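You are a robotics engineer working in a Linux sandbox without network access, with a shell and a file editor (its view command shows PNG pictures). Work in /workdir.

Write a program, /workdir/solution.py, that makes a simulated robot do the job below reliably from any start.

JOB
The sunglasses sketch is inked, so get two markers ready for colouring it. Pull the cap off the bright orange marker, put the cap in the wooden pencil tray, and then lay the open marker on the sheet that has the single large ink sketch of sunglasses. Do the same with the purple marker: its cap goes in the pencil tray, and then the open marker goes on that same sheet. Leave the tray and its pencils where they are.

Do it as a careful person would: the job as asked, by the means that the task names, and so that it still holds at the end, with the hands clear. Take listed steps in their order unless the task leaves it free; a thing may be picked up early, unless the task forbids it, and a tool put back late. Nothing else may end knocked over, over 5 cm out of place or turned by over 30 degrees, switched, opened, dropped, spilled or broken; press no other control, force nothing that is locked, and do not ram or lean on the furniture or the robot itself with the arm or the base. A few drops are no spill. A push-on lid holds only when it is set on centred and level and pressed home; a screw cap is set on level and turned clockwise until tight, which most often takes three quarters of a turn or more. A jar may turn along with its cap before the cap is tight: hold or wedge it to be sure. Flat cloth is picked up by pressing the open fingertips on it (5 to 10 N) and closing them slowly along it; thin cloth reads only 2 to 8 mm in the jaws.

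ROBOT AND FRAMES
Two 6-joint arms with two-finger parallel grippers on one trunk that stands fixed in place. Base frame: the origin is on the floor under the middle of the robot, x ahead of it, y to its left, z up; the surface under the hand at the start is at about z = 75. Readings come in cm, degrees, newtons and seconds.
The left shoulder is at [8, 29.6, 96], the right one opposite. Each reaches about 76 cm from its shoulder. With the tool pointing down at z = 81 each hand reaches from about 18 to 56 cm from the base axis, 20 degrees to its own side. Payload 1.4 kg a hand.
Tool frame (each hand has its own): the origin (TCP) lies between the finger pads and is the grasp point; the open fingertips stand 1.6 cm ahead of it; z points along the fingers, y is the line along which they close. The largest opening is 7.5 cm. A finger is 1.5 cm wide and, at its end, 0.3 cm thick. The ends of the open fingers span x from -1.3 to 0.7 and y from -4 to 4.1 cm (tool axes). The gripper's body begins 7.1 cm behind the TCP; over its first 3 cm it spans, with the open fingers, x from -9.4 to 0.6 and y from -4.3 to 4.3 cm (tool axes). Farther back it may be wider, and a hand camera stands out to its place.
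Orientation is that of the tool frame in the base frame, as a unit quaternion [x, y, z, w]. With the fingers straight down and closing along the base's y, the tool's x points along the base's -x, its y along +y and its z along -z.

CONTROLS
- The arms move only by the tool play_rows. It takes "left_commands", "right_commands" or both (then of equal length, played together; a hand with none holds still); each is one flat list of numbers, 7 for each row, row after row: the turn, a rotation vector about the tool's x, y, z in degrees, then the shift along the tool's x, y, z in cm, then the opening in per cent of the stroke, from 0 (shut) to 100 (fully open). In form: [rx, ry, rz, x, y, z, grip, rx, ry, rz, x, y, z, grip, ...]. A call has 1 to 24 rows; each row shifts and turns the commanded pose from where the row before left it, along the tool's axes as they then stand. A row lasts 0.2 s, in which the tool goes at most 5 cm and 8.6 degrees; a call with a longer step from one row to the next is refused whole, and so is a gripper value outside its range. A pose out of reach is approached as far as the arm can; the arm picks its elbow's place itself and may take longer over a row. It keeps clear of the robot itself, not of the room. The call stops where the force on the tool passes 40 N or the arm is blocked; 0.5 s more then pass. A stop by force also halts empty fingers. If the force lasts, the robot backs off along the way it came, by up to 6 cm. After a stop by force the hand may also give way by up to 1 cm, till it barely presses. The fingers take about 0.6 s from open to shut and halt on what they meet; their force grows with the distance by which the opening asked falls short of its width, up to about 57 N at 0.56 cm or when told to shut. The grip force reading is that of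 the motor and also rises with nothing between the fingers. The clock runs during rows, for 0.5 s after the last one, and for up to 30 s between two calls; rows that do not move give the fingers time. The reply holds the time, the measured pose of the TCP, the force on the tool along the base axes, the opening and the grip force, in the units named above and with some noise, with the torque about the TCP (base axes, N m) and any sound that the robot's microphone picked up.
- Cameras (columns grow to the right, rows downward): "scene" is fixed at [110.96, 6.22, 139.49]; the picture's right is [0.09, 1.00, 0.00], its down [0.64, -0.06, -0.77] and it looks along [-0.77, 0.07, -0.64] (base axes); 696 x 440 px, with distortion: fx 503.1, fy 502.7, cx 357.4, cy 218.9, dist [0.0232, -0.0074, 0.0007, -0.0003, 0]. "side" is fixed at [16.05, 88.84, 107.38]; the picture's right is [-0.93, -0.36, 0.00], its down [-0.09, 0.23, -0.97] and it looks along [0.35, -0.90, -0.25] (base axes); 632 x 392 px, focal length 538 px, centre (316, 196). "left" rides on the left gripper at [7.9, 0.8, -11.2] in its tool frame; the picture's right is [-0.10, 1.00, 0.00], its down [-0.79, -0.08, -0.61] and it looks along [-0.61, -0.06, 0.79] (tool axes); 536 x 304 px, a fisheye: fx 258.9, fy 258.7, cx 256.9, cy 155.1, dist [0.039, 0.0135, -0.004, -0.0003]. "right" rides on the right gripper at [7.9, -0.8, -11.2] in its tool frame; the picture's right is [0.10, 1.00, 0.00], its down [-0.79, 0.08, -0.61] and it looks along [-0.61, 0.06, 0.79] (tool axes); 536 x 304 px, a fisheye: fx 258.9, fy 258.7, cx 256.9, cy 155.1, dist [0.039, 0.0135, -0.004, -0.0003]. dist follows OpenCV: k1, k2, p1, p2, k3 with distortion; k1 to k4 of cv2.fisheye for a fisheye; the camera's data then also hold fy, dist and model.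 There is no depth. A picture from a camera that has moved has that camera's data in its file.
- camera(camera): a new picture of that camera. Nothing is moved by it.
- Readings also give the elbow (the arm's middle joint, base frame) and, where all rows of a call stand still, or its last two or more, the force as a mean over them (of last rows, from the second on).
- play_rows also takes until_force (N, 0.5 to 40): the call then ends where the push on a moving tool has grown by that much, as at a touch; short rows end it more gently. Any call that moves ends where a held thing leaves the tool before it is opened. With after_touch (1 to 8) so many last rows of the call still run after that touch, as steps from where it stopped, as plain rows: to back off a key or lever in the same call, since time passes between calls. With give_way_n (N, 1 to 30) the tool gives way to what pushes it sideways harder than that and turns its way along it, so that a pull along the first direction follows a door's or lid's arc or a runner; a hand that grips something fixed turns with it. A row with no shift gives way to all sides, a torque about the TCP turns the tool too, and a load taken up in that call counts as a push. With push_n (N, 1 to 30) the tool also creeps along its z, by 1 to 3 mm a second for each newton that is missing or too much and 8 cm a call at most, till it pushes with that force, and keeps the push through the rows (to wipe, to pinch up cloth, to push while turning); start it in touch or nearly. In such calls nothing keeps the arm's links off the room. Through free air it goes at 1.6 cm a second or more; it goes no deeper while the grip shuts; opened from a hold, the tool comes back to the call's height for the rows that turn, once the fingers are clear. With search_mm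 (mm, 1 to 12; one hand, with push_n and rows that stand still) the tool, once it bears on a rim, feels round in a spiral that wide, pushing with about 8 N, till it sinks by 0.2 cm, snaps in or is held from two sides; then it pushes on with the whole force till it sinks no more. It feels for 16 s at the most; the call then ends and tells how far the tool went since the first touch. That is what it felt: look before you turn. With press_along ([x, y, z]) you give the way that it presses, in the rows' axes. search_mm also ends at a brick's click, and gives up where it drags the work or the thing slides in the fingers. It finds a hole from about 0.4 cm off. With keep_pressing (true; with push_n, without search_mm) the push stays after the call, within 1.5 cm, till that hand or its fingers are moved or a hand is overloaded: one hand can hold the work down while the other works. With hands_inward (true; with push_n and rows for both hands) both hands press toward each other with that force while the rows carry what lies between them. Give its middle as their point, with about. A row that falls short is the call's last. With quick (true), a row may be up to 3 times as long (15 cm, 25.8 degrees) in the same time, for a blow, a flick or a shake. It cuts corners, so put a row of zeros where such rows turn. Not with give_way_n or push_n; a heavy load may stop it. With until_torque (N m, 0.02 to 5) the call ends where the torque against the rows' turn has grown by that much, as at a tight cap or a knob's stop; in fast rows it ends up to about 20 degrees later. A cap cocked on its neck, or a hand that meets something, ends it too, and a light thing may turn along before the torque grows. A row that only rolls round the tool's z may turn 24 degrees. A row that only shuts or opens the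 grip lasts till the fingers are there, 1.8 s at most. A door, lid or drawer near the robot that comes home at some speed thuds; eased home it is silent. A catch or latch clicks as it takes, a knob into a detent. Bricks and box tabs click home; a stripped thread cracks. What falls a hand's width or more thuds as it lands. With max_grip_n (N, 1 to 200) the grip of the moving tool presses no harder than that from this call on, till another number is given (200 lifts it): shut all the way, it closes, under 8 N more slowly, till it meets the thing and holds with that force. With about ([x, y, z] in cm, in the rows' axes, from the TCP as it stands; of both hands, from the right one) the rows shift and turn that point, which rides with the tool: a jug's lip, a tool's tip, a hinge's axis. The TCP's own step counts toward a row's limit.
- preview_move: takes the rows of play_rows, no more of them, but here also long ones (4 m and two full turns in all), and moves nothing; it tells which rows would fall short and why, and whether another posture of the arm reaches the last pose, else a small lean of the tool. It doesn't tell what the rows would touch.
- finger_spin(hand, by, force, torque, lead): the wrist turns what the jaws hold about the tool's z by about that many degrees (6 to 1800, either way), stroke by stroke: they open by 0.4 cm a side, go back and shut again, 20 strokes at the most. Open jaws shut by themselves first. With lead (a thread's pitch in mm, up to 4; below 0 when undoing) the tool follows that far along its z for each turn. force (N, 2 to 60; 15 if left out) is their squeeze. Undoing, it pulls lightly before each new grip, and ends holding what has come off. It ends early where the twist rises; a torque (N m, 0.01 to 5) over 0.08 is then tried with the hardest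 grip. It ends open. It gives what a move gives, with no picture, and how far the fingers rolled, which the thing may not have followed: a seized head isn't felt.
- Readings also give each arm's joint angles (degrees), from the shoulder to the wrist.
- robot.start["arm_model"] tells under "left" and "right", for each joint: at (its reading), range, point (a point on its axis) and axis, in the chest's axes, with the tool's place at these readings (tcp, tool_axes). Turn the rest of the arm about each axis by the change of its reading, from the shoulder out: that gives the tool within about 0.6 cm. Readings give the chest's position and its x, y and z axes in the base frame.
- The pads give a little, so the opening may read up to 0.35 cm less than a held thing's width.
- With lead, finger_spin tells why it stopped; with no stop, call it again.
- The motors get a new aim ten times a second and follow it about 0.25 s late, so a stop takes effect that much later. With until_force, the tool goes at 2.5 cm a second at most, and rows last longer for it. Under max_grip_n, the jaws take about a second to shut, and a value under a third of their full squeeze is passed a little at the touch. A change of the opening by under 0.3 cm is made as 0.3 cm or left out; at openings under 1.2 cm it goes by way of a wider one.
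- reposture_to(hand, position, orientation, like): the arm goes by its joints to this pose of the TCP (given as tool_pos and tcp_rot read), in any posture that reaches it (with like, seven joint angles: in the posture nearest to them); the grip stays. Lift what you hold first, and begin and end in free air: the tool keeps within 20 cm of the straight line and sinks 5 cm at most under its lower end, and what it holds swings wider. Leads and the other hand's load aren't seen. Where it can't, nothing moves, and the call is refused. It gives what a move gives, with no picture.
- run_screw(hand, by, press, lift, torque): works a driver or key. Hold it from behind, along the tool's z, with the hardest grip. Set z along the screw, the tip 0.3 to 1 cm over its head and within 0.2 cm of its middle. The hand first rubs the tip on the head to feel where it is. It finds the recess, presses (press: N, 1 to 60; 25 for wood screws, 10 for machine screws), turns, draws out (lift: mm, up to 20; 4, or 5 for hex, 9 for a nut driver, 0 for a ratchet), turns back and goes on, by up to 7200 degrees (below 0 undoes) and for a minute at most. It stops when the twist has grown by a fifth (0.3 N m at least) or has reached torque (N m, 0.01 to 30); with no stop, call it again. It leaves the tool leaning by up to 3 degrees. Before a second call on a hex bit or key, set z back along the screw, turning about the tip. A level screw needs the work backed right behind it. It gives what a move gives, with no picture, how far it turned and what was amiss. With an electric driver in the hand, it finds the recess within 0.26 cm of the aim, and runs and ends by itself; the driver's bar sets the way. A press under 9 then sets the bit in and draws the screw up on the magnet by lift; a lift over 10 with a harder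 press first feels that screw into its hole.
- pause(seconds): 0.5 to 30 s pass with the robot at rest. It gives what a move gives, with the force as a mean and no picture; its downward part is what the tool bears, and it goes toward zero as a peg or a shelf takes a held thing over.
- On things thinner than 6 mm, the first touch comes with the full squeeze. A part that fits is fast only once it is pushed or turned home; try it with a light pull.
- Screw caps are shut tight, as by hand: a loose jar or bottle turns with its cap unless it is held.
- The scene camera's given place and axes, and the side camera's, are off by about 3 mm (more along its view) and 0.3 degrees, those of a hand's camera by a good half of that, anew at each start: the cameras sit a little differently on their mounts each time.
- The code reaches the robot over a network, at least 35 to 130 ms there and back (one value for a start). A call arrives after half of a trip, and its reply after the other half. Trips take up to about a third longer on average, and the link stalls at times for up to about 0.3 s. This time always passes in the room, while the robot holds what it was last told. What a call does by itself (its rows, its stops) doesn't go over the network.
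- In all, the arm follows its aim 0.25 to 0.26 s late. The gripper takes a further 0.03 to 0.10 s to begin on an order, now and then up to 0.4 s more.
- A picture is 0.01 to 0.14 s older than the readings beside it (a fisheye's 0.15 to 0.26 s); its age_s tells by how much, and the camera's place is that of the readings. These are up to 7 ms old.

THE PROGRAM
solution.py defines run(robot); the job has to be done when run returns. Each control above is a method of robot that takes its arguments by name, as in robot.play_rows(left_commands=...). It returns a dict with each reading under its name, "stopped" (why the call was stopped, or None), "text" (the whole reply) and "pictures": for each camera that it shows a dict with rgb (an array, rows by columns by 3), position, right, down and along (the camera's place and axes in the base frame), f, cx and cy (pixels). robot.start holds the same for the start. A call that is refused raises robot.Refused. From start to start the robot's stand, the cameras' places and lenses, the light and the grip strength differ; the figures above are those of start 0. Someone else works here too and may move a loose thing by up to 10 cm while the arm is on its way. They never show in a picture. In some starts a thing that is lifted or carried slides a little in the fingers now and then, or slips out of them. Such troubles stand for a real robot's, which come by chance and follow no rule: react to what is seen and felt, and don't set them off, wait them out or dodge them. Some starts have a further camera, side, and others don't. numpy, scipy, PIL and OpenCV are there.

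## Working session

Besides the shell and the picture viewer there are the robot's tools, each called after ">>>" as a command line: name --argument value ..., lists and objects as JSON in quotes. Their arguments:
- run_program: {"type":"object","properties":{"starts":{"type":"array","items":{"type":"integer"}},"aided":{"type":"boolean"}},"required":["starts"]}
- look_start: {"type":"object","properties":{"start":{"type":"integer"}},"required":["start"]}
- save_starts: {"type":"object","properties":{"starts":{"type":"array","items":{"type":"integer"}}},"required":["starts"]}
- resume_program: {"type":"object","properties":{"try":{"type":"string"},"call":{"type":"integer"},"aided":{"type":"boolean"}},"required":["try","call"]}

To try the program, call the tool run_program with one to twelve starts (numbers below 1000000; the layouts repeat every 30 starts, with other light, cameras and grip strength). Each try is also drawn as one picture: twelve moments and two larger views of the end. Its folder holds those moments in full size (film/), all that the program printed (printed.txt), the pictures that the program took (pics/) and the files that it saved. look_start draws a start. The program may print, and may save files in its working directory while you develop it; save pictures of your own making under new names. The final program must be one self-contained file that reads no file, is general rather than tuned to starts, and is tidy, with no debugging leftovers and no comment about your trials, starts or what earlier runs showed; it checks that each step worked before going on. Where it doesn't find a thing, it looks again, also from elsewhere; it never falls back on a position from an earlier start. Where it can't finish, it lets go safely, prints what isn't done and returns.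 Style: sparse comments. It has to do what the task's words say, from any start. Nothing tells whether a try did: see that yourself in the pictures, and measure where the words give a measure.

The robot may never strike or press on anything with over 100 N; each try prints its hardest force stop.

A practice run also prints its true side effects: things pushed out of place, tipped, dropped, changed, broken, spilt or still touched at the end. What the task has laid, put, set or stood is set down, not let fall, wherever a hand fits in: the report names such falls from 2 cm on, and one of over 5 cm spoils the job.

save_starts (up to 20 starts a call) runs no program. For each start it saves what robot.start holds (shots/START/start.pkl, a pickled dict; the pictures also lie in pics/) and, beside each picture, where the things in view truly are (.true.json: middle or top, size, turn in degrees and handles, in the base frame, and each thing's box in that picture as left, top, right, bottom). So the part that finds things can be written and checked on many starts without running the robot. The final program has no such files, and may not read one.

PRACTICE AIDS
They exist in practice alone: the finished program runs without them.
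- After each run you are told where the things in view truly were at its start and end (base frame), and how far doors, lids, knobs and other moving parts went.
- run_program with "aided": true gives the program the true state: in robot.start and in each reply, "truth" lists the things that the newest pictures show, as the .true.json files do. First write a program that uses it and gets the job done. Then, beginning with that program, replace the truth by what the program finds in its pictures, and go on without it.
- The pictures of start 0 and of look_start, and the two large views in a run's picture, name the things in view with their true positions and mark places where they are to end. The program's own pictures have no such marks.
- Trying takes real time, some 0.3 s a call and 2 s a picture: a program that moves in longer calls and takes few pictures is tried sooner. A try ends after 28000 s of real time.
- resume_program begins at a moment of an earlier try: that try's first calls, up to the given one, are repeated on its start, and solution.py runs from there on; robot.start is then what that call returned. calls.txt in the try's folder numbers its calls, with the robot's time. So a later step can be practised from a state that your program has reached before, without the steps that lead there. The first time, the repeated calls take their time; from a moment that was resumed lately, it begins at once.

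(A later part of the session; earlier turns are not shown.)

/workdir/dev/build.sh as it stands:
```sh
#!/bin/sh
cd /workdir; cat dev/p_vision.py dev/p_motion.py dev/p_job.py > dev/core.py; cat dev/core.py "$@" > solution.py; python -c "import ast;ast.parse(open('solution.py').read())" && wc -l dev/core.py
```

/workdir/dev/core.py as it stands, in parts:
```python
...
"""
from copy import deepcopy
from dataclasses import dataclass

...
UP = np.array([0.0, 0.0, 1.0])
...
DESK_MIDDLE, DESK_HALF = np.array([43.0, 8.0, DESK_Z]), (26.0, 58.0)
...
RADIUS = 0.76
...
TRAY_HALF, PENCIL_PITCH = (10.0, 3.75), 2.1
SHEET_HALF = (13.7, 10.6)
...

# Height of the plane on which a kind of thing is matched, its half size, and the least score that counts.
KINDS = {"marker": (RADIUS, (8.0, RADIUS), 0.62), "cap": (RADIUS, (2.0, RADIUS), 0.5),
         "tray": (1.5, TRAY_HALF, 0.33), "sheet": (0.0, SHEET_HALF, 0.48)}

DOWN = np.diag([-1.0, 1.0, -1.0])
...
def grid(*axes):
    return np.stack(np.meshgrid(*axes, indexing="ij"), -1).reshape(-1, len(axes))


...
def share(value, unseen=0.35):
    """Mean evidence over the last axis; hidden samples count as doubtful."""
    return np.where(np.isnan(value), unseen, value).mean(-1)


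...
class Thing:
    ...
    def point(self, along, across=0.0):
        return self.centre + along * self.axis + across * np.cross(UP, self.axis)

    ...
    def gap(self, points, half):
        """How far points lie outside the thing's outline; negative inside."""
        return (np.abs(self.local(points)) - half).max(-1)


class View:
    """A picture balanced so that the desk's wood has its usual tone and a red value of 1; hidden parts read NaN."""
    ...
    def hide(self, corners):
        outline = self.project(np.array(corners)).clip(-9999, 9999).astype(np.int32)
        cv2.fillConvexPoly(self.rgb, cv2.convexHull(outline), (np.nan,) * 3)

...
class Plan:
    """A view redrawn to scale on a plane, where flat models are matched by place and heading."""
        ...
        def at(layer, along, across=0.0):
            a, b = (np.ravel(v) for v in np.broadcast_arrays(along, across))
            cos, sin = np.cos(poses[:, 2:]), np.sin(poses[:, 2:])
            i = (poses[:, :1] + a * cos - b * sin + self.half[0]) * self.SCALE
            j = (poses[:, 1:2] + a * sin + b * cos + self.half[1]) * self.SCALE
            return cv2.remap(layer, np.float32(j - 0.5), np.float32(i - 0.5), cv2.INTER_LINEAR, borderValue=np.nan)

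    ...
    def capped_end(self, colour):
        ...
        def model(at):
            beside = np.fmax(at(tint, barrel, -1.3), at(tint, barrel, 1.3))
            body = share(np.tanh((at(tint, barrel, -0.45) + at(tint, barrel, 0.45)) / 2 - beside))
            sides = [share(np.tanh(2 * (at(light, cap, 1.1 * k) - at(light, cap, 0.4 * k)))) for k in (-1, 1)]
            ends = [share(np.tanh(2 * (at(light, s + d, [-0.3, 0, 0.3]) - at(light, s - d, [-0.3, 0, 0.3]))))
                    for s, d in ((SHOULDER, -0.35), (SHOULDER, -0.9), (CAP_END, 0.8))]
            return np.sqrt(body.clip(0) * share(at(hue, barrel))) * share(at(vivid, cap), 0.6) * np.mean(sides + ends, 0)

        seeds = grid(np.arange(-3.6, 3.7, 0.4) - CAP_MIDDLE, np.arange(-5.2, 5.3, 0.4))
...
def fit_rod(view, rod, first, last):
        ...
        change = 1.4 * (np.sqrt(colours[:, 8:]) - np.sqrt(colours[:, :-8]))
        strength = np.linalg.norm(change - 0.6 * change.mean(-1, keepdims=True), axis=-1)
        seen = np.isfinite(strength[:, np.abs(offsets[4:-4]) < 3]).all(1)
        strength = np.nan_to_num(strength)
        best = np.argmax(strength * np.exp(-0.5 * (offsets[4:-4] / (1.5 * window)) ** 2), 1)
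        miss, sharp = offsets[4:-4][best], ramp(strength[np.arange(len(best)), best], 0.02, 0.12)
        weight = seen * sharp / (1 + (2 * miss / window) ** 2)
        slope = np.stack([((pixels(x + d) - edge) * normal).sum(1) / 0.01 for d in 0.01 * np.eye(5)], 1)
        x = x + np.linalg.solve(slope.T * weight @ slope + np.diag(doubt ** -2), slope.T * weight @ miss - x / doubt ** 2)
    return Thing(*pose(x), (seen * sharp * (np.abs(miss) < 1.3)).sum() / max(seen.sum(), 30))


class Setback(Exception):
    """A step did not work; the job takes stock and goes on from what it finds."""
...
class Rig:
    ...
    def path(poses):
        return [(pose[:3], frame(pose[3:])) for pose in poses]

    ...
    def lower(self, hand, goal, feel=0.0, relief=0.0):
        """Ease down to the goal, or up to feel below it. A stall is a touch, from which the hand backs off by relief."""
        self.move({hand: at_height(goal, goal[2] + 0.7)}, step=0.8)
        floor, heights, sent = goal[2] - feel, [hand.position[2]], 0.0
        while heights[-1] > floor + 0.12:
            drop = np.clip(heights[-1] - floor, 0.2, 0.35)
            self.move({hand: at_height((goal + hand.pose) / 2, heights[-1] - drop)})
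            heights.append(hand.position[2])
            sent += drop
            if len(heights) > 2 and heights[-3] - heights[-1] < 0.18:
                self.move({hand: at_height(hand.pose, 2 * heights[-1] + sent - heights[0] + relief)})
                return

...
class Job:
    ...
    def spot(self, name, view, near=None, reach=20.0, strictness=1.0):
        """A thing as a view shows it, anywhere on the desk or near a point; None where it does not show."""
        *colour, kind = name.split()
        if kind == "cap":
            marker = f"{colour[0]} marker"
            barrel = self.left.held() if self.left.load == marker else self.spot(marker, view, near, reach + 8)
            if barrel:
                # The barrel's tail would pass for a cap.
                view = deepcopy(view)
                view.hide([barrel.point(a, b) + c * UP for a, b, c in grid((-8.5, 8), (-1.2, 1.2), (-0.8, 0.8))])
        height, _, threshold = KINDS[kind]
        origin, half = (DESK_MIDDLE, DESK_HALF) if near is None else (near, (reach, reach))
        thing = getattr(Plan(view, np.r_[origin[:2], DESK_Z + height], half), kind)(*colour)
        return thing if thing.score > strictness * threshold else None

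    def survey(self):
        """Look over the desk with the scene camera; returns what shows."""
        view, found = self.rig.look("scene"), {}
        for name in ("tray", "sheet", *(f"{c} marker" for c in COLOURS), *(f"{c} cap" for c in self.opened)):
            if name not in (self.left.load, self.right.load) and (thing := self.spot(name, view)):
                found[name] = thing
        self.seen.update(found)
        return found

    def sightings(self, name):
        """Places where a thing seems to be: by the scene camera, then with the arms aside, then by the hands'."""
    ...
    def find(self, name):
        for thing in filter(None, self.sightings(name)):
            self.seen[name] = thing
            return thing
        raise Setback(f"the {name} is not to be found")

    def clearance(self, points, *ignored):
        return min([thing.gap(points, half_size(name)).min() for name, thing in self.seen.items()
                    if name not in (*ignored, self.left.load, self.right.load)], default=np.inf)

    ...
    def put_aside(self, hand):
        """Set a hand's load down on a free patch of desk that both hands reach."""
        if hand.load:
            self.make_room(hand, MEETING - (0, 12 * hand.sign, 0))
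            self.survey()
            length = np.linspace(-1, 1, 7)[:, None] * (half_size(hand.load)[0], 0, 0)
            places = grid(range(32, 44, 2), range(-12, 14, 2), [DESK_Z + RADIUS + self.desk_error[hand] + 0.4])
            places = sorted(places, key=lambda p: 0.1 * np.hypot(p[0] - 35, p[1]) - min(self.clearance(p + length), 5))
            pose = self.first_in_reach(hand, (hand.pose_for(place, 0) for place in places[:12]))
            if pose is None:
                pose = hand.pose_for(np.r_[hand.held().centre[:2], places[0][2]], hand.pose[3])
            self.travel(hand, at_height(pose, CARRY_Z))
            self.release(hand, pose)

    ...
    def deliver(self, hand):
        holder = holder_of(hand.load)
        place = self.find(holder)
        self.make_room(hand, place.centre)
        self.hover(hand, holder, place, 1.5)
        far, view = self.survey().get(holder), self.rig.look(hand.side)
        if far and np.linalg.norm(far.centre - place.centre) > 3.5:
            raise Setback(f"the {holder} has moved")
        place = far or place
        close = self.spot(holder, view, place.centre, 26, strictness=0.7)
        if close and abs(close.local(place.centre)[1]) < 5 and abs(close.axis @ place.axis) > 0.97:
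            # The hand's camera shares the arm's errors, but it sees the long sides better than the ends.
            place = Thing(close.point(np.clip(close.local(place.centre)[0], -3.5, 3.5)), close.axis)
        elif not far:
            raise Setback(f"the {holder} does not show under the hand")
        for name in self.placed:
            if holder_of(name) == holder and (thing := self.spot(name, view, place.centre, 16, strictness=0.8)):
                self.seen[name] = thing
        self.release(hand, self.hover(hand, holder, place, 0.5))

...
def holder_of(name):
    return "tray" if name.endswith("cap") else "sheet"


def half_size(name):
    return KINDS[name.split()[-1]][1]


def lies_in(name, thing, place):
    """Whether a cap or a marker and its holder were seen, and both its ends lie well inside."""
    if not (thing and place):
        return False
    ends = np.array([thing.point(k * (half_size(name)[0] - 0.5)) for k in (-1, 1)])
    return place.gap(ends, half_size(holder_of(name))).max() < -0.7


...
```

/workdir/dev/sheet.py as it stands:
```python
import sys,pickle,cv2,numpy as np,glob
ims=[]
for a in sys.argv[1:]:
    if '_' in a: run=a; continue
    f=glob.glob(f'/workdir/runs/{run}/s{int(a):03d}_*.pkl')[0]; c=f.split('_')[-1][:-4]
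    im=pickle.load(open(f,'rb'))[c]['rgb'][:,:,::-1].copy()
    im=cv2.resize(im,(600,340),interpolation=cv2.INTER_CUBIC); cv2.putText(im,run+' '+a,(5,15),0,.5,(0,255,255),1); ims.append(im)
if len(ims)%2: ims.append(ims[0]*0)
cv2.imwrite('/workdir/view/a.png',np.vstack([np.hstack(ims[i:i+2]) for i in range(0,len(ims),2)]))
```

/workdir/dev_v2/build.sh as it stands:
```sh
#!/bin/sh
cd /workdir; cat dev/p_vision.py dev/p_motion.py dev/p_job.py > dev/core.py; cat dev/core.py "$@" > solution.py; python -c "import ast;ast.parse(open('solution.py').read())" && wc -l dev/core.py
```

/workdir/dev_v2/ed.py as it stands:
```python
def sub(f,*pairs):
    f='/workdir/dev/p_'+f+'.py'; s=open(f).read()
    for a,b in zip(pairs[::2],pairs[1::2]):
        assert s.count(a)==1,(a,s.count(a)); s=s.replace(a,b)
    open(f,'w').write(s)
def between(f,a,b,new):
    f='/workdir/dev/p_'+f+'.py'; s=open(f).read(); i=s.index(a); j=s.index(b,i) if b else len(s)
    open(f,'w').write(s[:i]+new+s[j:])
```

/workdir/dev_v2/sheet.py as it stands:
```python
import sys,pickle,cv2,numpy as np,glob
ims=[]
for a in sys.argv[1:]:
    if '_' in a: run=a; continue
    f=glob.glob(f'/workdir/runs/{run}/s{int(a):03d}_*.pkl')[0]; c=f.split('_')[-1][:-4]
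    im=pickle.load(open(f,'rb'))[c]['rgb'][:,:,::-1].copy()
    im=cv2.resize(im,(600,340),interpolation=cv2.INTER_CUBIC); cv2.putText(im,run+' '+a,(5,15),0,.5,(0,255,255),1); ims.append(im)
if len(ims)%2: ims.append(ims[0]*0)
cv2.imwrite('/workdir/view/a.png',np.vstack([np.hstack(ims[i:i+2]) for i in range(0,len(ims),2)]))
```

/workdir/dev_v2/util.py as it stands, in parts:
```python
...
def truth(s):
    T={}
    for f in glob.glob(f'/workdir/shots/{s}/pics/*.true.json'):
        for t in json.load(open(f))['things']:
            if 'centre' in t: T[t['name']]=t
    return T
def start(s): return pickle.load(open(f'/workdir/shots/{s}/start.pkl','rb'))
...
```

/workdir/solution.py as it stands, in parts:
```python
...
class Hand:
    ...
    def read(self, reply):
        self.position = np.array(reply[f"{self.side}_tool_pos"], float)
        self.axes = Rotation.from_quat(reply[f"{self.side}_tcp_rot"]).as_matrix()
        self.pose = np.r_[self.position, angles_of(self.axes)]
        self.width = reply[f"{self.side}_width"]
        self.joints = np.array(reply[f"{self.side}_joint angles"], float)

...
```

```bash
cd /workdir && awk '/^[0-9]+ /{n=$1} n>=114&&n<=140' runs/022_start304/trace.txt | cut -c1-190 | grep -v PREVIEW; ls runs/022_start304/s1[12]*
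```

```text
114 126.1 uncap>pull_cap>pull_apart>play L[45.89, 1.06, 82.93][0, -50, 1] w1.43 F[-14, 0, -4] R[36.56, 0.51, 83.2][1, 50, 0] w1.39 F[16, 2, -3]
115 127.2 uncap>pull_cap>pull_apart>play L[54.87, 2.57, 87.75][-16, -49, 31] w1.43 F[-3, 1, 0] R[27.92, -0.19, 83.06][-14, 46, -28] w1.39 F[2, 0, -2] heard: pop
116 128.6 uncap>part_hands R[27.94, -7.2, 83.35][-15, 45, -30] w1.39 F[3, 1, -1]
117 132.0 uncap>part_hands L[39.49, 10.65, 81.7][0, -1, 2] w1.43 F[1, 1, 2] R[37.31, -11.1, 80.97][0, 1, 1] w1.39 F[-4, -3, 1]
118 CAM scene put_away>deliver>find>sightings>survey>look
      tray [19.15 16.91 76.5 ] 90.1 0.0 score 0.29
      sheet [42.92 25.24 75.  ] 27.1 0.0 score 0.73
      marker orange [41.75 28.07 75.76] 22.8 0.0 score 0.99
      marker orange [41.75 28.07 75.76] 22.8 0.0 score 0.99
      cap orange [ 48.9  -17.45  75.76] -1.9 0.0 score 0.55
119 CAM scene put_away>deliver>find>sightings>survey>look
      tray [19.27 15.1  76.5 ] 91.4 0.0 score 0.28
      sheet [42.92 25.24 75.  ] 27.1 0.0 score 0.73
      marker orange [41.76 28.09 75.76] 22.8 0.0 score 0.99
      marker orange [41.76 28.09 75.76] 22.8 0.0 score 0.99
      cap orange [ 21.59 -28.91  75.76] 124.4 0.0 score 0.55
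121 136.5 put_away>deliver>find>sightings>travel>settle L[27.6, 8.07, 80.04][0, 1, 0] w1.43 F[2, 0, -2]
122 CAM left put_away>deliver>find>sightings>look
      tray [ 41.66 -13.9   76.5 ] 0.0 0.0 score 0.21
125 139.5 put_away>deliver>find>sightings>travel>settle L[31.75, 28.17, 80.78][0, 0, 0] w1.43 F[-1, -1, -2]
126 CAM left put_away>deliver>find>sightings>look
      tray [23.91 55.16 76.5 ] 90.5 0.0 score 0.17
128 142.2 put_away>deliver>find>sightings>travel>settle R[32.1, -27.89, 80.36][0, 0, 0] w1.39 F[3, 1, 0]
129 CAM right put_away>deliver>find>sightings>look
      tray [ 43.3  -17.59  76.5 ] 2.5 0.0 score 0.43
131 144.6 put_away>deliver>hover>travel>settle R[39.59, -16.69, 81.28][3, 0, 2] w1.39 F[-5, -1, 0]
132 CAM scene put_away>deliver>survey>look
      tray [ 42.91 -17.31  76.5 ] 0.0 0.0 score 0.7
      sheet [43.42 25.32 75.  ] 25.9 0.0 score 0.58
      marker orange [41.66 28.18 75.76] 21.1 0.0 score 0.7
      marker orange [41.66 28.18 75.76] 21.1 0.0 score 0.7
      cap orange [ 40.23 -17.14  75.76] 159.4 0.0 score 0.67
133 CAM right put_away>deliver>look
      tray [ 43.36 -17.43  76.5 ] 0.0 0.0 score 0.43
      marker orange [ 38.46 -17.35  75.76] 6.0 0.0 score 0.35
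      cap orange [ 38.71 -17.73  75.76] 1.9 0.0 score 0.44
135 147.9 put_away>deliver>hover>travel>settle R[45.37, -16.2, 80.74][0, 0, 1] w1.39 F[-6, -2, 0]
136 149.3 put_away>deliver>release>lower R[45.22, -16.42, 78.76][0, 0, 1] w1.39 F[-1, 0, 0]
137 150.3 put_away>deliver>release>lower R[45.32, -16.37, 78.46][0, 0, 1] w1.39 F[0, 0, 2]
138 151.4 put_away>deliver>release>lower R[45.17, -16.41, 77.99][0, 0, 0] w1.39 F[0, 0, 2]
139 152.4 put_away>deliver>release>lower R[45.21, -16.42, 77.89][0, 0, 1] w1.39 F[0, 0, 2]
140 153.4 put_away>deliver>release>grip>play R[45.15, -16.43, 77.66][0, 0, 1] w2.4 F[1, 1, 1]
runs/022_start304/s118_scene.pkl
runs/022_start304/s119_scene.pkl
runs/022_start304/s122_left.pkl
runs/022_start304/s126_left.pkl
runs/022_start304/s129_right.pkl
```

```bash
cd /workdir && python dev/sheet.py 022_start304 118 129 && for r in runs/01[3-9]*/trace.txt runs/02*/trace.txt; do echo $(echo $r | cut -d/ -f2) $(grep -A2 "CAM scene put_away>deliver>find" $r | awk '/^      tray/{t=$NF} /^      sheet/{print t"/"$NF}'); done
```

```text
013_start13 0.93/0.83 0.82/0.83 0.89/0.78 0.75/0.78 0.85/0.77 0.84/0.76 0.84/0.77 0.85/0.76 0.85/0.77 0.85/0.83
013_start15 0.4/0.79 0.42/0.79 0.23/0.69 0.23/0.69 0.35/0.69
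013_start21 0.77/0.95 0.8/0.95 0.72/0.85 0.7/0.85
013_start22 0.61/0.88 0.67/0.88 0.56/0.83 0.62/0.83
013_start23 0.51/0.69 0.45/0.69 0.37/0.67 0.34/0.67
013_start24 0.55/0.85 0.69/0.85 0.53/0.78 0.64/0.78
013_start25 0.79/0.98 0.89/0.98 0.78/0.93 0.85/0.93
013_start26 0.79/0.9 0.87/0.9 0.75/0.88 0.79/0.88
015_start13 0.93/0.82 0.82/0.82 0.82/0.77 0.82/0.77
016_start27 0.92/0.71 0.89/0.83 0.75/0.85 0.74/0.85
016_start30 0.81/0.9 0.78/0.9 0.8/0.88 0.72/0.88
016_start31 0.72/0.95 0.75/0.87 0.74/0.95 0.63/0.87 0.58/0.87 0.72/0.87
016_start45 0.53/0.9 0.66/0.9 0.56/0.82 0.66/0.83
016_start60 0.8/0.87 0.9/0.87 0.71/0.9 0.82/0.9
017_start28
018_start32
018_start33
018_start34
022_start300 0.52/0.77 0.53/0.77 0.57/0.63 0.41/0.63
022_start301 0.92/0.83 0.88/0.83 0.87/0.75 0.73/0.75
022_start302 0.62/0.94 0.73/0.94 0.62/0.92 0.67/0.92
022_start303 0.78/0.72 0.87/0.72 0.71/0.65 0.81/0.65
022_start304 0.39/0.78 0.57/0.78 0.29/0.73 0.28/0.73 0.74/0.58
022_start305 0.68/0.87 0.72/0.87 0.73/0.84 0.66/0.84
```

View /workdir/view/a.png

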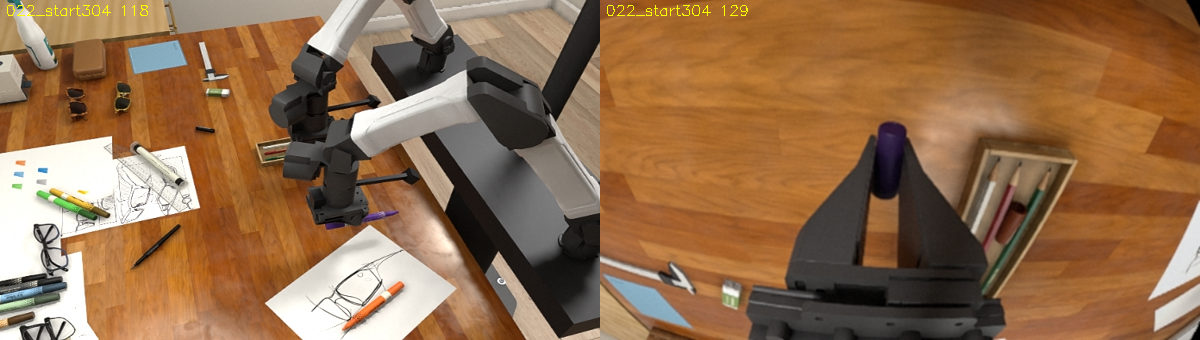

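```bash
cd /workdir && cat > dev/t21.py <<'E'
import sys,os; sys.path.insert(0,'dev')
from util import start,truth
from core import *
np.set_printoptions(precision=2,suppress=True,linewidth=170)
D={}
for s in sorted(int(s) for s in os.listdir('shots')):
    d=start(s);T=truth(s)
    for name,n,h in (('tray','pencil tray',0),('sheet','sunglasses sketch',27),('orange marker','carrot orange marker',0),('purple marker','grape purple marker',0)):
        v=View(d['pictures']['scene']); *c,kind=name.split(); hs=np.array(KINDS[kind][1])+2
        t=Thing(np.array(T[n]['centre']),np.array([np.cos(np.radians(h)),np.sin(np.radians(h)),0]))
        v.hide([t.point(a*hs[0],b*hs[1])+z*UP for a,b,z in grid((-1,1),(-1,1),(-1,2))]); v.rgb=np.nan_to_num(v.rgb,nan=.3)
        f=getattr(Plan(v,DESK_MIDDLE+KINDS[kind][0]*UP,DESK_HALF),kind)(*c)
        D.setdefault(name,[]).append([f.score,*f.centre[:2],f.heading,s])
for k,v in D.items():
    v=np.array(v); print(k,np.percentile(v[:,0],[50,90]));print(v[np.argsort(-v[:,0])[:6]])
E
python dev/t21.py
```

```text
tray [0.2  0.25]
[[  0.31  19.16  16.74  90.5    4.  ]
 [  0.31  19.68  17.24  91.12 107.  ]
 [  0.3   21.37  -9.29  89.88  11.  ]
 [  0.3   24.7   48.9   83.38 200.  ]
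 [  0.28  13.41 -40.15   0.25 203.  ]
 [  0.27  18.25  47.46   3.62 201.  ]]
sheet [0.   0.22]
[[  0.51  38.27  -4.4  176.62 102.  ]
 [  0.39  28.85   3.12   2.5  209.  ]
 [  0.36  39.15 -19.45  87.38 231.  ]
 [  0.35  40.59   4.1   -0.13 115.  ]
 [  0.34  32.1    1.57 156.25  19.  ]
 [  0.34  35.15  -5.17  97.88 116.  ]]
orange marker [0.42 0.54]
[[  0.59  66.5   63.85 -31.   231.  ]
 [  0.59  66.56  61.06 -27.12  20.  ]
 [  0.59  21.93  65.33  -7.88 209.  ]
 [  0.59  43.45 -12.3  177.5    8.  ]
 [  0.59  64.57  63.05 -26.87 106.  ]
 [  0.57  63.91  63.8  123.5  211.  ]]
purple marker [0.19 0.25]
[[  0.3   16.83  37.   -96.   239.  ]
 [  0.3   16.43 -46.73 117.5   32.  ]
 [  0.28  15.39 -49.54 175.5  116.  ]
 [  0.28  16.64 -46.04 116.12 214.  ]
 [  0.28  16.83 -45.37 101.   208.  ]
 [  0.28  16.58 -49.42 174.   108.  ]]
```

```bash
cd /workdir && python - <<'E'
import sys; sys.path.insert(0,'dev')
from ed import *
sub('job','''            if name not in (self.left.load, self.right.load) and (thing := self.spot(name, view)):
                found[name] = thing
''','''            if name not in (self.left.load, self.right.load) and (thing := self.spot(name, view)):
                # A faint match counts only near where the thing was.
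                jump = np.linalg.norm(thing.centre - self.seen.get(name, thing).centre)
                if jump < 12 or thing.score > 1.2 * kind_of(name).least_score:
                    found[name] = thing
''','''        for thing in filter(None, self.sightings(name)):
            self.seen[name] = thing
            return thing
        raise Setback(f"the {name} is not to be found")
''','''        """The tray or the sheet where it shows, or where it last showed before the arms hid it."""
        for sighting in self.sightings(name):
            if thing := sighting or self.seen.get(name):
                self.seen[name] = thing
                return thing
        raise Setback(f"the {name} is not to be found")
''','''        elif not far:
''','''        elif not far:
            del self.seen[holder]
''','''        height, _, threshold = KINDS[kind]
''','''        height, _, least_score = KINDS[kind]
''','strictness * threshold','strictness * least_score',
'''def half_size(name):
    return KINDS[name.split()[-1]][1]
''','''def kind_of(name):
    return KINDS[name.split()[-1]]
''','thing.gap(points, half_size(name))','thing.gap(points, kind_of(name).half)',
'half_size(hand.load)[0]','kind_of(hand.load).half[0]','half_size(name)[0]','kind_of(name).half[0]','half_size(holder_of(name))','kind_of(holder_of(name)).half')
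sub('vision','''# Height of the plane on which a kind of thing is matched, its half size, and the least score that counts.
KINDS = {"marker": (RADIUS, (8.0, RADIUS), 0.62), "cap": (RADIUS, (2.0, RADIUS), 0.5),
         "tray": (1.5, TRAY_HALF, 0.33), "sheet": (0.0, SHEET_HALF, 0.48)}
''','''Kind = namedtuple("Kind", "height half least_score")
KINDS = {"marker": Kind(RADIUS, (8.0, RADIUS), 0.62), "cap": Kind(RADIUS, (2.0, RADIUS), 0.5),
         "tray": Kind(1.5, TRAY_HALF, 0.33), "sheet": Kind(0.0, SHEET_HALF, 0.48)}
''','from copy import deepcopy\n','from collections import namedtuple\nfrom copy import deepcopy\n',
'''            return np.sqrt(body.clip(0) * share(at(hue, barrel))) * share(at(vivid, cap), 0.6) * np.mean(sides + ends, 0)
''','''            colours = np.sqrt(body.clip(0) * share(at(hue, barrel))) * share(at(vivid, cap), 0.6)
            return colours * np.mean(sides + ends, 0)
''','''        x = x + np.linalg.solve(slope.T * weight @ slope + np.diag(doubt ** -2), slope.T * weight @ miss - x / doubt ** 2)
''','''        x += np.linalg.solve(slope.T * weight @ slope + np.diag(doubt ** -2), slope.T * weight @ miss - x / doubt ** 2)
''')
sub('motion','''        """Ease down to the goal, or up to feel below it. A stall is a touch, from which the hand backs off by relief."""''','''        """Ease down to the goal, or up to feel below it. A stall is a touch: the hand then backs off by relief."""''')
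E
cat > dev/inj_stale.py <<'E'

# ---- stale holders ----
_find, _survey = Job.find, Job.survey
def find(self, name):
    t = _find(self, name); st = self.__dict__.setdefault('st', set())
    hand = self.right if name == 'tray' else self.left
    if hand.load and hand.load not in st:
        st.add(hand.load); d = np.array([(7, 6, 0), (-4, 8, 0), (2, -9, 0), (9, -2, 0)][len(st) - 1], float)
        t = self.seen[name] = Thing(t.centre + d, t.axis); print('INJECT stale', name, d)
        self.blind = name if len(st) > 2 else None
    return t
def survey(self):
    b = self.__dict__.get('blind'); old = self.seen.get(b); f = _survey(self)
    if b and (self.right if b == 'tray' else self.left).load:
        f.pop(b, None); self.seen.pop(b, None)
        if old: self.seen[b] = old
    return f
Job.find, Job.survey = find, survey
E
dev/build.sh dev/spy.py dev/inj_stale.py; awk 'length>120{print FILENAME": "FNR}' dev/core.py; python -m pyflakes dev/core.py 2>&1 | head
```

```text
919 dev/core.py
python3.13: No module named pyflakes
```

>>> run_program --starts '[304,302]' --aided true

```text
start 304: the program ran to its end; ended at 208 s after 196 calls; force stops 0; side effects: none; picture: runs/023_start304/film.png
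truly, at the start (base frame, cm): carrot orange marker middle [46.5, 6.0, 75.8], turned -90.0 degrees; pencil tray top [43.0, -18.0, 75.4], turned -90.0 degrees; sunglasses sketch middle [43.0, 25.0, 75.0], its own corners [[25.6, 28.2, 75.0], [35.5, 9.0, 75.0], [60.4, 21.8, 75.0], [50.5, 41.0, 75.0]], 100% lying open; grape purple marker middle [32.5, -3.0, 75.8], turned -90.0 degrees; grape purple marker cap middle [26.1, -3.0, 75.8], turned -90.0 degrees; green HB pencil middle [43.1, -15.9, 75.7], turned 90.0 degrees; red 2B pencil middle [42.9, -18.0, 75.7], turned 90.0 degrees; pencil tray middle [43.0, -18.0, 75.8], turned -90.0 degrees; white 2H pencil middle [42.7, -20.1, 75.7], turned 90.0 degrees; blank sheet middle [63.4, 48.2, 75.0], its own corners [[60.4, 65.6, 75.0], [45.8, 49.7, 75.0], [66.3, 30.8, 75.0], [81.0, 46.7, 75.0]], 100% lying open; carrot orange marker cap middle [52.9, 6.0, 75.8], turned -90.0 degrees; black felt pen cap middle [63.6, -31.2, 75.7], turned -120.0 degrees
truly, at the end (base frame, cm): carrot orange marker middle [41.5, 28.5, 75.8], turned -58.0 degrees; pencil tray top [43.0, -17.9, 75.4], turned -90.0 degrees; sunglasses sketch middle [43.0, 25.0, 75.0], its own corners [[25.6, 28.2, 75.0], [35.5, 9.0, 75.0], [60.4, 21.8, 75.0], [50.5, 41.0, 75.0]], 100% lying open; grape purple marker middle [47.2, 23.1, 75.8], turned -65.0 degrees; white 2H pencil middle [42.7, -20.1, 75.7], turned 90.0 degrees; carrot orange marker cap middle [40.0, -17.0, 76.1], turned -87.0 degrees; pencil tray middle [43.0, -17.9, 75.8], turned -90.0 degrees; red 2B pencil middle [42.9, -18.0, 75.7], turned 90.0 degrees; grape purple marker cap middle [45.6, -16.8, 76.1], turned -93.0 degrees; green HB pencil middle [43.0, -15.7, 75.7], turned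 90.0 degrees; eraser middle [58.0, -46.0, 75.6], turned -20.0 degrees; black felt pen cap middle [63.6, -31.2, 75.7], turned -120.0 degrees; caliper slide middle [57.7, -56.7, 75.3], slid to 0.0 (shut 0.0, open 15.0); blank sheet middle [63.4, 48.2, 75.0], its own corners [[60.4, 65.6, 75.0], [45.8, 49.7, 75.0], [66.3, 30.8, 75.0], [81.0, 46.7, 75.0]], 100% lying open; caliper middle [57.4, -63.4, 75.2], turned -90.0 degrees
truly, parts that move: caliper slide slides from 0 (shut) to 150 (open) mm: 0 at the start, 0 to 0 on the way, 0 at the end; ruler roller turns from 0 (shut) to 360 (open) degrees: 0.1 at the start, 0.1 to 0.1 on the way, 0.1 at the end
INJECT stale tray [7. 6. 0.]
Setback: the tray does not show under the hand.
INJECT stale sheet [-4.  8.  0.]
Setback: the sheet has moved.
INJECT stale tray [ 2. -9.  0.]
Setback: the tray does not show under the hand.
INJECT stale sheet [ 9. -2.  0.]
calls 196 time 207.9

start 302: the program ran to its end; ended at 211 s after 199 calls; force stops 0; side effects: none; picture: runs/023_start302/film.png
truly, at the start (base frame, cm): carrot orange marker middle [46.5, 11.0, 75.8], turned -90.0 degrees; pencil tray top [43.0, -13.0, 75.4], turned -90.0 degrees; sunglasses sketch middle [43.0, 30.0, 75.0], its own corners [[25.6, 33.2, 75.0], [35.5, 14.0, 75.0], [60.4, 26.8, 75.0], [50.5, 46.0, 75.0]], 100% lying open; grape purple marker middle [32.5, 2.0, 75.8], turned -90.0 degrees; grape purple marker cap middle [26.1, 2.0, 75.8], turned -90.0 degrees; pencil tray middle [43.0, -13.0, 75.8], turned -90.0 degrees; carrot orange marker cap middle [52.9, 11.0, 75.8], turned -90.0 degrees; red 2B pencil middle [42.9, -13.0, 75.7], turned 90.0 degrees; green HB pencil middle [43.1, -10.9, 75.7], turned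 90.0 degrees; white 2H pencil middle [42.7, -15.1, 75.7], turned 90.0 degrees
truly, at the end (base frame, cm): carrot orange marker middle [40.2, 32.9, 75.8], turned -58.0 degrees; pencil tray top [43.0, -13.0, 75.4], turned -90.0 degrees; sunglasses sketch middle [43.0, 30.0, 75.0], its own corners [[25.7, 33.2, 75.0], [35.6, 14.0, 75.0], [60.4, 26.8, 75.0], [50.5, 46.0, 75.0]], 100% lying open; grape purple marker middle [44.3, 27.4, 75.8], turned -65.0 degrees; white 2H pencil middle [42.7, -15.2, 75.7], turned 90.0 degrees; carrot orange marker cap middle [39.9, -12.0, 76.1], turned 90.0 degrees; grape purple marker cap middle [44.9, -14.1, 76.1], turned 108.0 degrees; pencil tray middle [43.0, -13.0, 75.8], turned -90.0 degrees; red 2B pencil middle [42.9, -13.1, 75.7], turned 91.0 degrees; green HB pencil middle [43.1, -10.9, 75.7], turned 90.0 degrees; eraser middle [58.0, -41.0, 75.6], turned -20.0 degrees; caliper slide middle [57.7, -51.6, 75.3], slid to 0.0 (shut 0.0, open 15.0); black felt pen cap middle [63.6, -26.2, 75.7], turned -120.0 degrees; caliper middle [57.4, -58.4, 75.2], turned -90.0 degrees; blank sheet middle [63.4, 53.2, 75.0], its own corners [[60.4, 70.6, 75.0], [45.8, 54.7, 75.0], [66.3, 35.8, 75.0], [81.0, 51.7, 75.0]], 100% lying open
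truly, parts that move: caliper slide slides from 0 (shut) to 150 (open) mm: 0 at the start, 0 to 0 on the way, 0 at the end; ruler roller turns from 0 (shut) to 360 (open) degrees: 0.1 at the start, 0.1 to 0.1 on the way, 0.1 at the end
INJECT stale tray [7. 6. 0.]
Setback: the tray has moved.
INJECT stale sheet [-4.  8.  0.]
Setback: the sheet has moved.
INJECT stale tray [ 2. -9.  0.]
Setback: the tray does not show under the hand.
INJECT stale sheet [ 9. -2.  0.]
Setback: the sheet does not show under the hand.
calls 199 time 210.5
```

```bash
cd /workdir && cat > dev/inj_relay.py <<'E'

# ---- relay ----
_grasps, _put_aside = Job.grasps, Job.put_aside
def grasps(self, hand, name, thing):
    if name == 'purple marker' and hand is self.left and not self.__dict__.get('relayed'): return iter(())
    return _grasps(self, hand, name, thing)
def put_aside(self, hand):
    if hand.load == 'purple marker': self.relayed = True
    _put_aside(self, hand)
Job.grasps, Job.put_aside = grasps, put_aside
E
dev/build.sh dev/spy.py dev/inj_relay.py
```

```text
919 dev/core.py
```

>>> run_program --starts '[301,305]' --aided true

```text
start 301: the program ran to its end; ended at 221 s after 196 calls; force stops 0; side effects: none; picture: runs/024_start301/film.png
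truly, at the start (base frame, cm): carrot orange marker middle [46.5, 6.0, 75.8], turned -90.0 degrees; pencil tray top [43.0, -18.0, 75.4], turned -90.0 degrees; sunglasses sketch middle [43.0, 25.0, 75.0], its own corners [[25.6, 28.2, 75.0], [35.5, 9.0, 75.0], [60.4, 21.8, 75.0], [50.5, 41.0, 75.0]], 100% lying open; grape purple marker middle [32.5, -3.0, 75.8], turned -90.0 degrees; grape purple marker cap middle [26.1, -3.0, 75.8], turned -90.0 degrees; green HB pencil middle [43.1, -15.9, 75.7], turned 90.0 degrees; pencil tray middle [43.0, -18.0, 75.8], turned -90.0 degrees; red 2B pencil middle [42.9, -18.0, 75.7], turned 90.0 degrees; white 2H pencil middle [42.7, -20.1, 75.7], turned 90.0 degrees; blank sheet middle [63.4, 48.2, 75.0], its own corners [[60.4, 65.6, 75.0], [45.8, 49.7, 75.0], [66.3, 30.8, 75.0], [81.0, 46.7, 75.0]], 100% lying open; carrot orange marker cap middle [52.9, 6.0, 75.8], turned -90.0 degrees; black felt pen cap middle [63.6, -31.2, 75.7], turned -120.0 degrees
truly, at the end (base frame, cm): carrot orange marker middle [41.3, 27.5, 75.8], turned -56.0 degrees; pencil tray top [43.0, -18.0, 75.4], turned -90.0 degrees; sunglasses sketch middle [43.0, 25.0, 75.0], its own corners [[25.6, 28.2, 75.0], [35.5, 9.0, 75.0], [60.4, 21.8, 75.0], [50.5, 41.0, 75.0]], 100% lying open; grape purple marker middle [44.9, 21.0, 75.8], turned -61.0 degrees; carrot orange marker cap middle [39.8, -19.0, 76.1], turned 87.0 degrees; white 2H pencil middle [42.7, -20.2, 75.7], turned 90.0 degrees; pencil tray middle [43.0, -18.0, 75.8], turned -90.0 degrees; red 2B pencil middle [42.9, -18.0, 75.7], turned 90.0 degrees; grape purple marker cap middle [45.9, -19.1, 76.1], turned 92.0 degrees; green HB pencil middle [43.1, -15.9, 75.7], turned 90.0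 degrees; eraser middle [58.0, -46.0, 75.6], turned -20.0 degrees; black felt pen cap middle [63.6, -31.2, 75.7], turned -120.0 degrees; caliper slide middle [57.7, -56.7, 75.3], slid to 0.0 (shut 0.0, open 15.0); blank sheet middle [63.4, 48.2, 75.0], its own corners [[60.4, 65.6, 75.0], [45.8, 49.7, 75.0], [66.3, 30.8, 75.0], [81.0, 46.7, 75.0]], 100% lying open; caliper middle [57.4, -63.4, 75.2], turned -90.0 degrees
truly, parts that move: caliper slide slides from 0 (shut) to 150 (open) mm: 0 at the start, 0 to 0 on the way, 0 at the end; ruler roller turns from 0 (shut) to 360 (open) degrees: 0.1 at the start, 0.1 to 0.1 on the way, 0.1 at the end
Setback: the purple marker had to be brought within reach.
calls 196 time 220.8

start 305: the program ran to its end; ended at 219 s after 199 calls; force stops 0; side effects: none; picture: runs/024_start305/film.png
truly, at the start (base frame, cm): carrot orange marker middle [46.5, 11.0, 75.8], turned -90.0 degrees; pencil tray top [43.0, -13.0, 75.4], turned -90.0 degrees; sunglasses sketch middle [43.0, 30.0, 75.0], its own corners [[25.6, 33.2, 75.0], [35.5, 14.0, 75.0], [60.4, 26.8, 75.0], [50.5, 46.0, 75.0]], 100% lying open; grape purple marker middle [32.5, 2.0, 75.8], turned -90.0 degrees; white 2H pencil middle [42.7, -15.1, 75.7], turned 90.0 degrees; red 2B pencil middle [42.9, -13.0, 75.7], turned 90.0 degrees; pencil tray middle [43.0, -13.0, 75.8], turned -90.0 degrees; green HB pencil middle [43.1, -10.9, 75.7], turned 90.0 degrees; grape purple marker cap middle [26.1, 2.0, 75.8], turned -90.0 degrees; carrot orange marker cap middle [52.9, 11.0, 75.8], turned -90.0 degrees; black felt pen cap middle [63.6, -26.2, 75.7], turned -120.0 degrees; eraser middle [58.0, -41.0, 75.6], turned -20.0 degrees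; ruler roller middle [75.5, -15.8, 75.9], turned to 0.1 degrees (shut 0.0, open 360.0); rolling ruler middle [77.3, -14.8, 76.0], turned -61.0 degrees; caliper slide middle [57.7, -51.7, 75.3], slid to 0.0 (shut 0.0, open 15.0)
truly, at the end (base frame, cm): carrot orange marker middle [41.6, 33.4, 75.8], turned -58.0 degrees; pencil tray top [43.0, -13.0, 75.4], turned -90.0 degrees; sunglasses sketch middle [43.0, 30.0, 75.0], its own corners [[25.7, 33.2, 75.0], [35.5, 14.0, 75.0], [60.4, 26.8, 75.0], [50.5, 46.0, 75.0]], 100% lying open; grape purple marker middle [44.5, 26.6, 75.8], turned -61.0 degrees; white 2H pencil middle [42.7, -15.2, 75.7], turned 90.0 degrees; carrot orange marker cap middle [39.9, -12.0, 76.1], turned 2.0 degrees; pencil tray middle [43.0, -13.0, 75.8], turned -90.0 degrees; red 2B pencil middle [42.9, -13.0, 75.7], turned 91.0 degrees; grape purple marker cap middle [45.9, -14.1, 76.1], turned 180.0 degrees; eraser middle [58.0, -41.0, 75.6], turned -20.0 degrees; green HB pencil middle [43.1, -10.8, 75.7], turned 89.0 degrees; caliper slide middle [57.7, -51.7, 75.3], slid to 0.0 (shut 0.0, open 15.0); caliper middle [57.4, -58.4, 75.2], turned -90.0 degrees; black felt pen cap middle [63.6, -26.2, 75.7], turned -120.0 degrees; blank sheet middle [63.4, 53.2, 75.0], its own corners [[60.4, 70.6, 75.0], [45.8, 54.7, 75.0], [66.3, 35.8, 75.0], [81.0, 51.7, 75.0]], 100% lying open
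truly, parts that move: ruler roller turns from 0 (shut) to 360 (open) degrees: 0.1 at the start, 0.1 to 0.1 on the way, 0.1 at the end; caliper slide slides from 0 (shut) to 150 (open) mm: 0 at the start, 0 to 0 on the way, 0 at the end
Setback: the purple marker had to be brought within reach.
calls 199 time 218.8
```

```bash
cd /workdir && dev/build.sh && python - <<'E'
import ast,re,collections
s=open('solution.py').read(); t=ast.parse(s)
names=[n.name for n in ast.walk(t) if isinstance(n,(ast.FunctionDef,ast.ClassDef))]+[x.id for n in t.body if isinstance(n,ast.Assign) for g in n.targets for x in ast.walk(g) if isinstance(x,ast.Name)]
print('unused',[n for n in set(names) if len(re.findall(r'\b'+n+r'\b',s))<2])
for f in ast.walk(t):
    if isinstance(f,ast.FunctionDef):
        st={x.id for x in ast.walk(f) if isinstance(x,ast.Name) and isinstance(x.ctx,ast.Store)}|{a.arg for a in f.args.args}
        ld={x.id for x in ast.walk(f) if isinstance(x,ast.Name) and isinstance(x.ctx,ast.Load)}
        if st-ld-{'_'}: print(f.name,st-ld-{'_'})
E
grep -n -i -E "truth|open\(|pickle|imwrite|print\(|debug|trial" solution.py; grep -n "#" solution.py; md5sum solution.py; cp solution.py dev/final_candidate.py
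```

```text
919 dev/core.py
unused ['run']
grasps {'self'}
880:                print(f"Setback: {setback}.")
892:                print(f"Not done: the {colour} marker is still capped.")
895:                    print(f"Not done: the {name} has not come to the {holder_of(name)}.")
16:WOOD_TONES = ((0.575, 0.41), (0.63, 0.505))  # least and greatest green / red and blue / green
18:# A marker along its axis, from the middle of the open marker toward the nib.
503:            # The hands spring to their aims when the cap gives, so both rise till those are clear of the desk.
537:                # The barrel's tail would pass for a cap.
550:                # A faint match counts only near where the thing was.
649:        # After misses, one finger goes down close along the thing, to part it from whatever it lies against.
654:            # Fingertips that press on the paper drag it along.
727:                # The lower right finger needs room above the desk.
732:            # The fingers are wider toward the front, where they must stay off the barrel.
819:            # The hand's camera shares the arm's errors, but it sees the long sides better than the ends.
883:        # The second round takes up whatever is still open or has come undone.
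1358fd17cc340466494b1fd07d541aa9  solution.py
```

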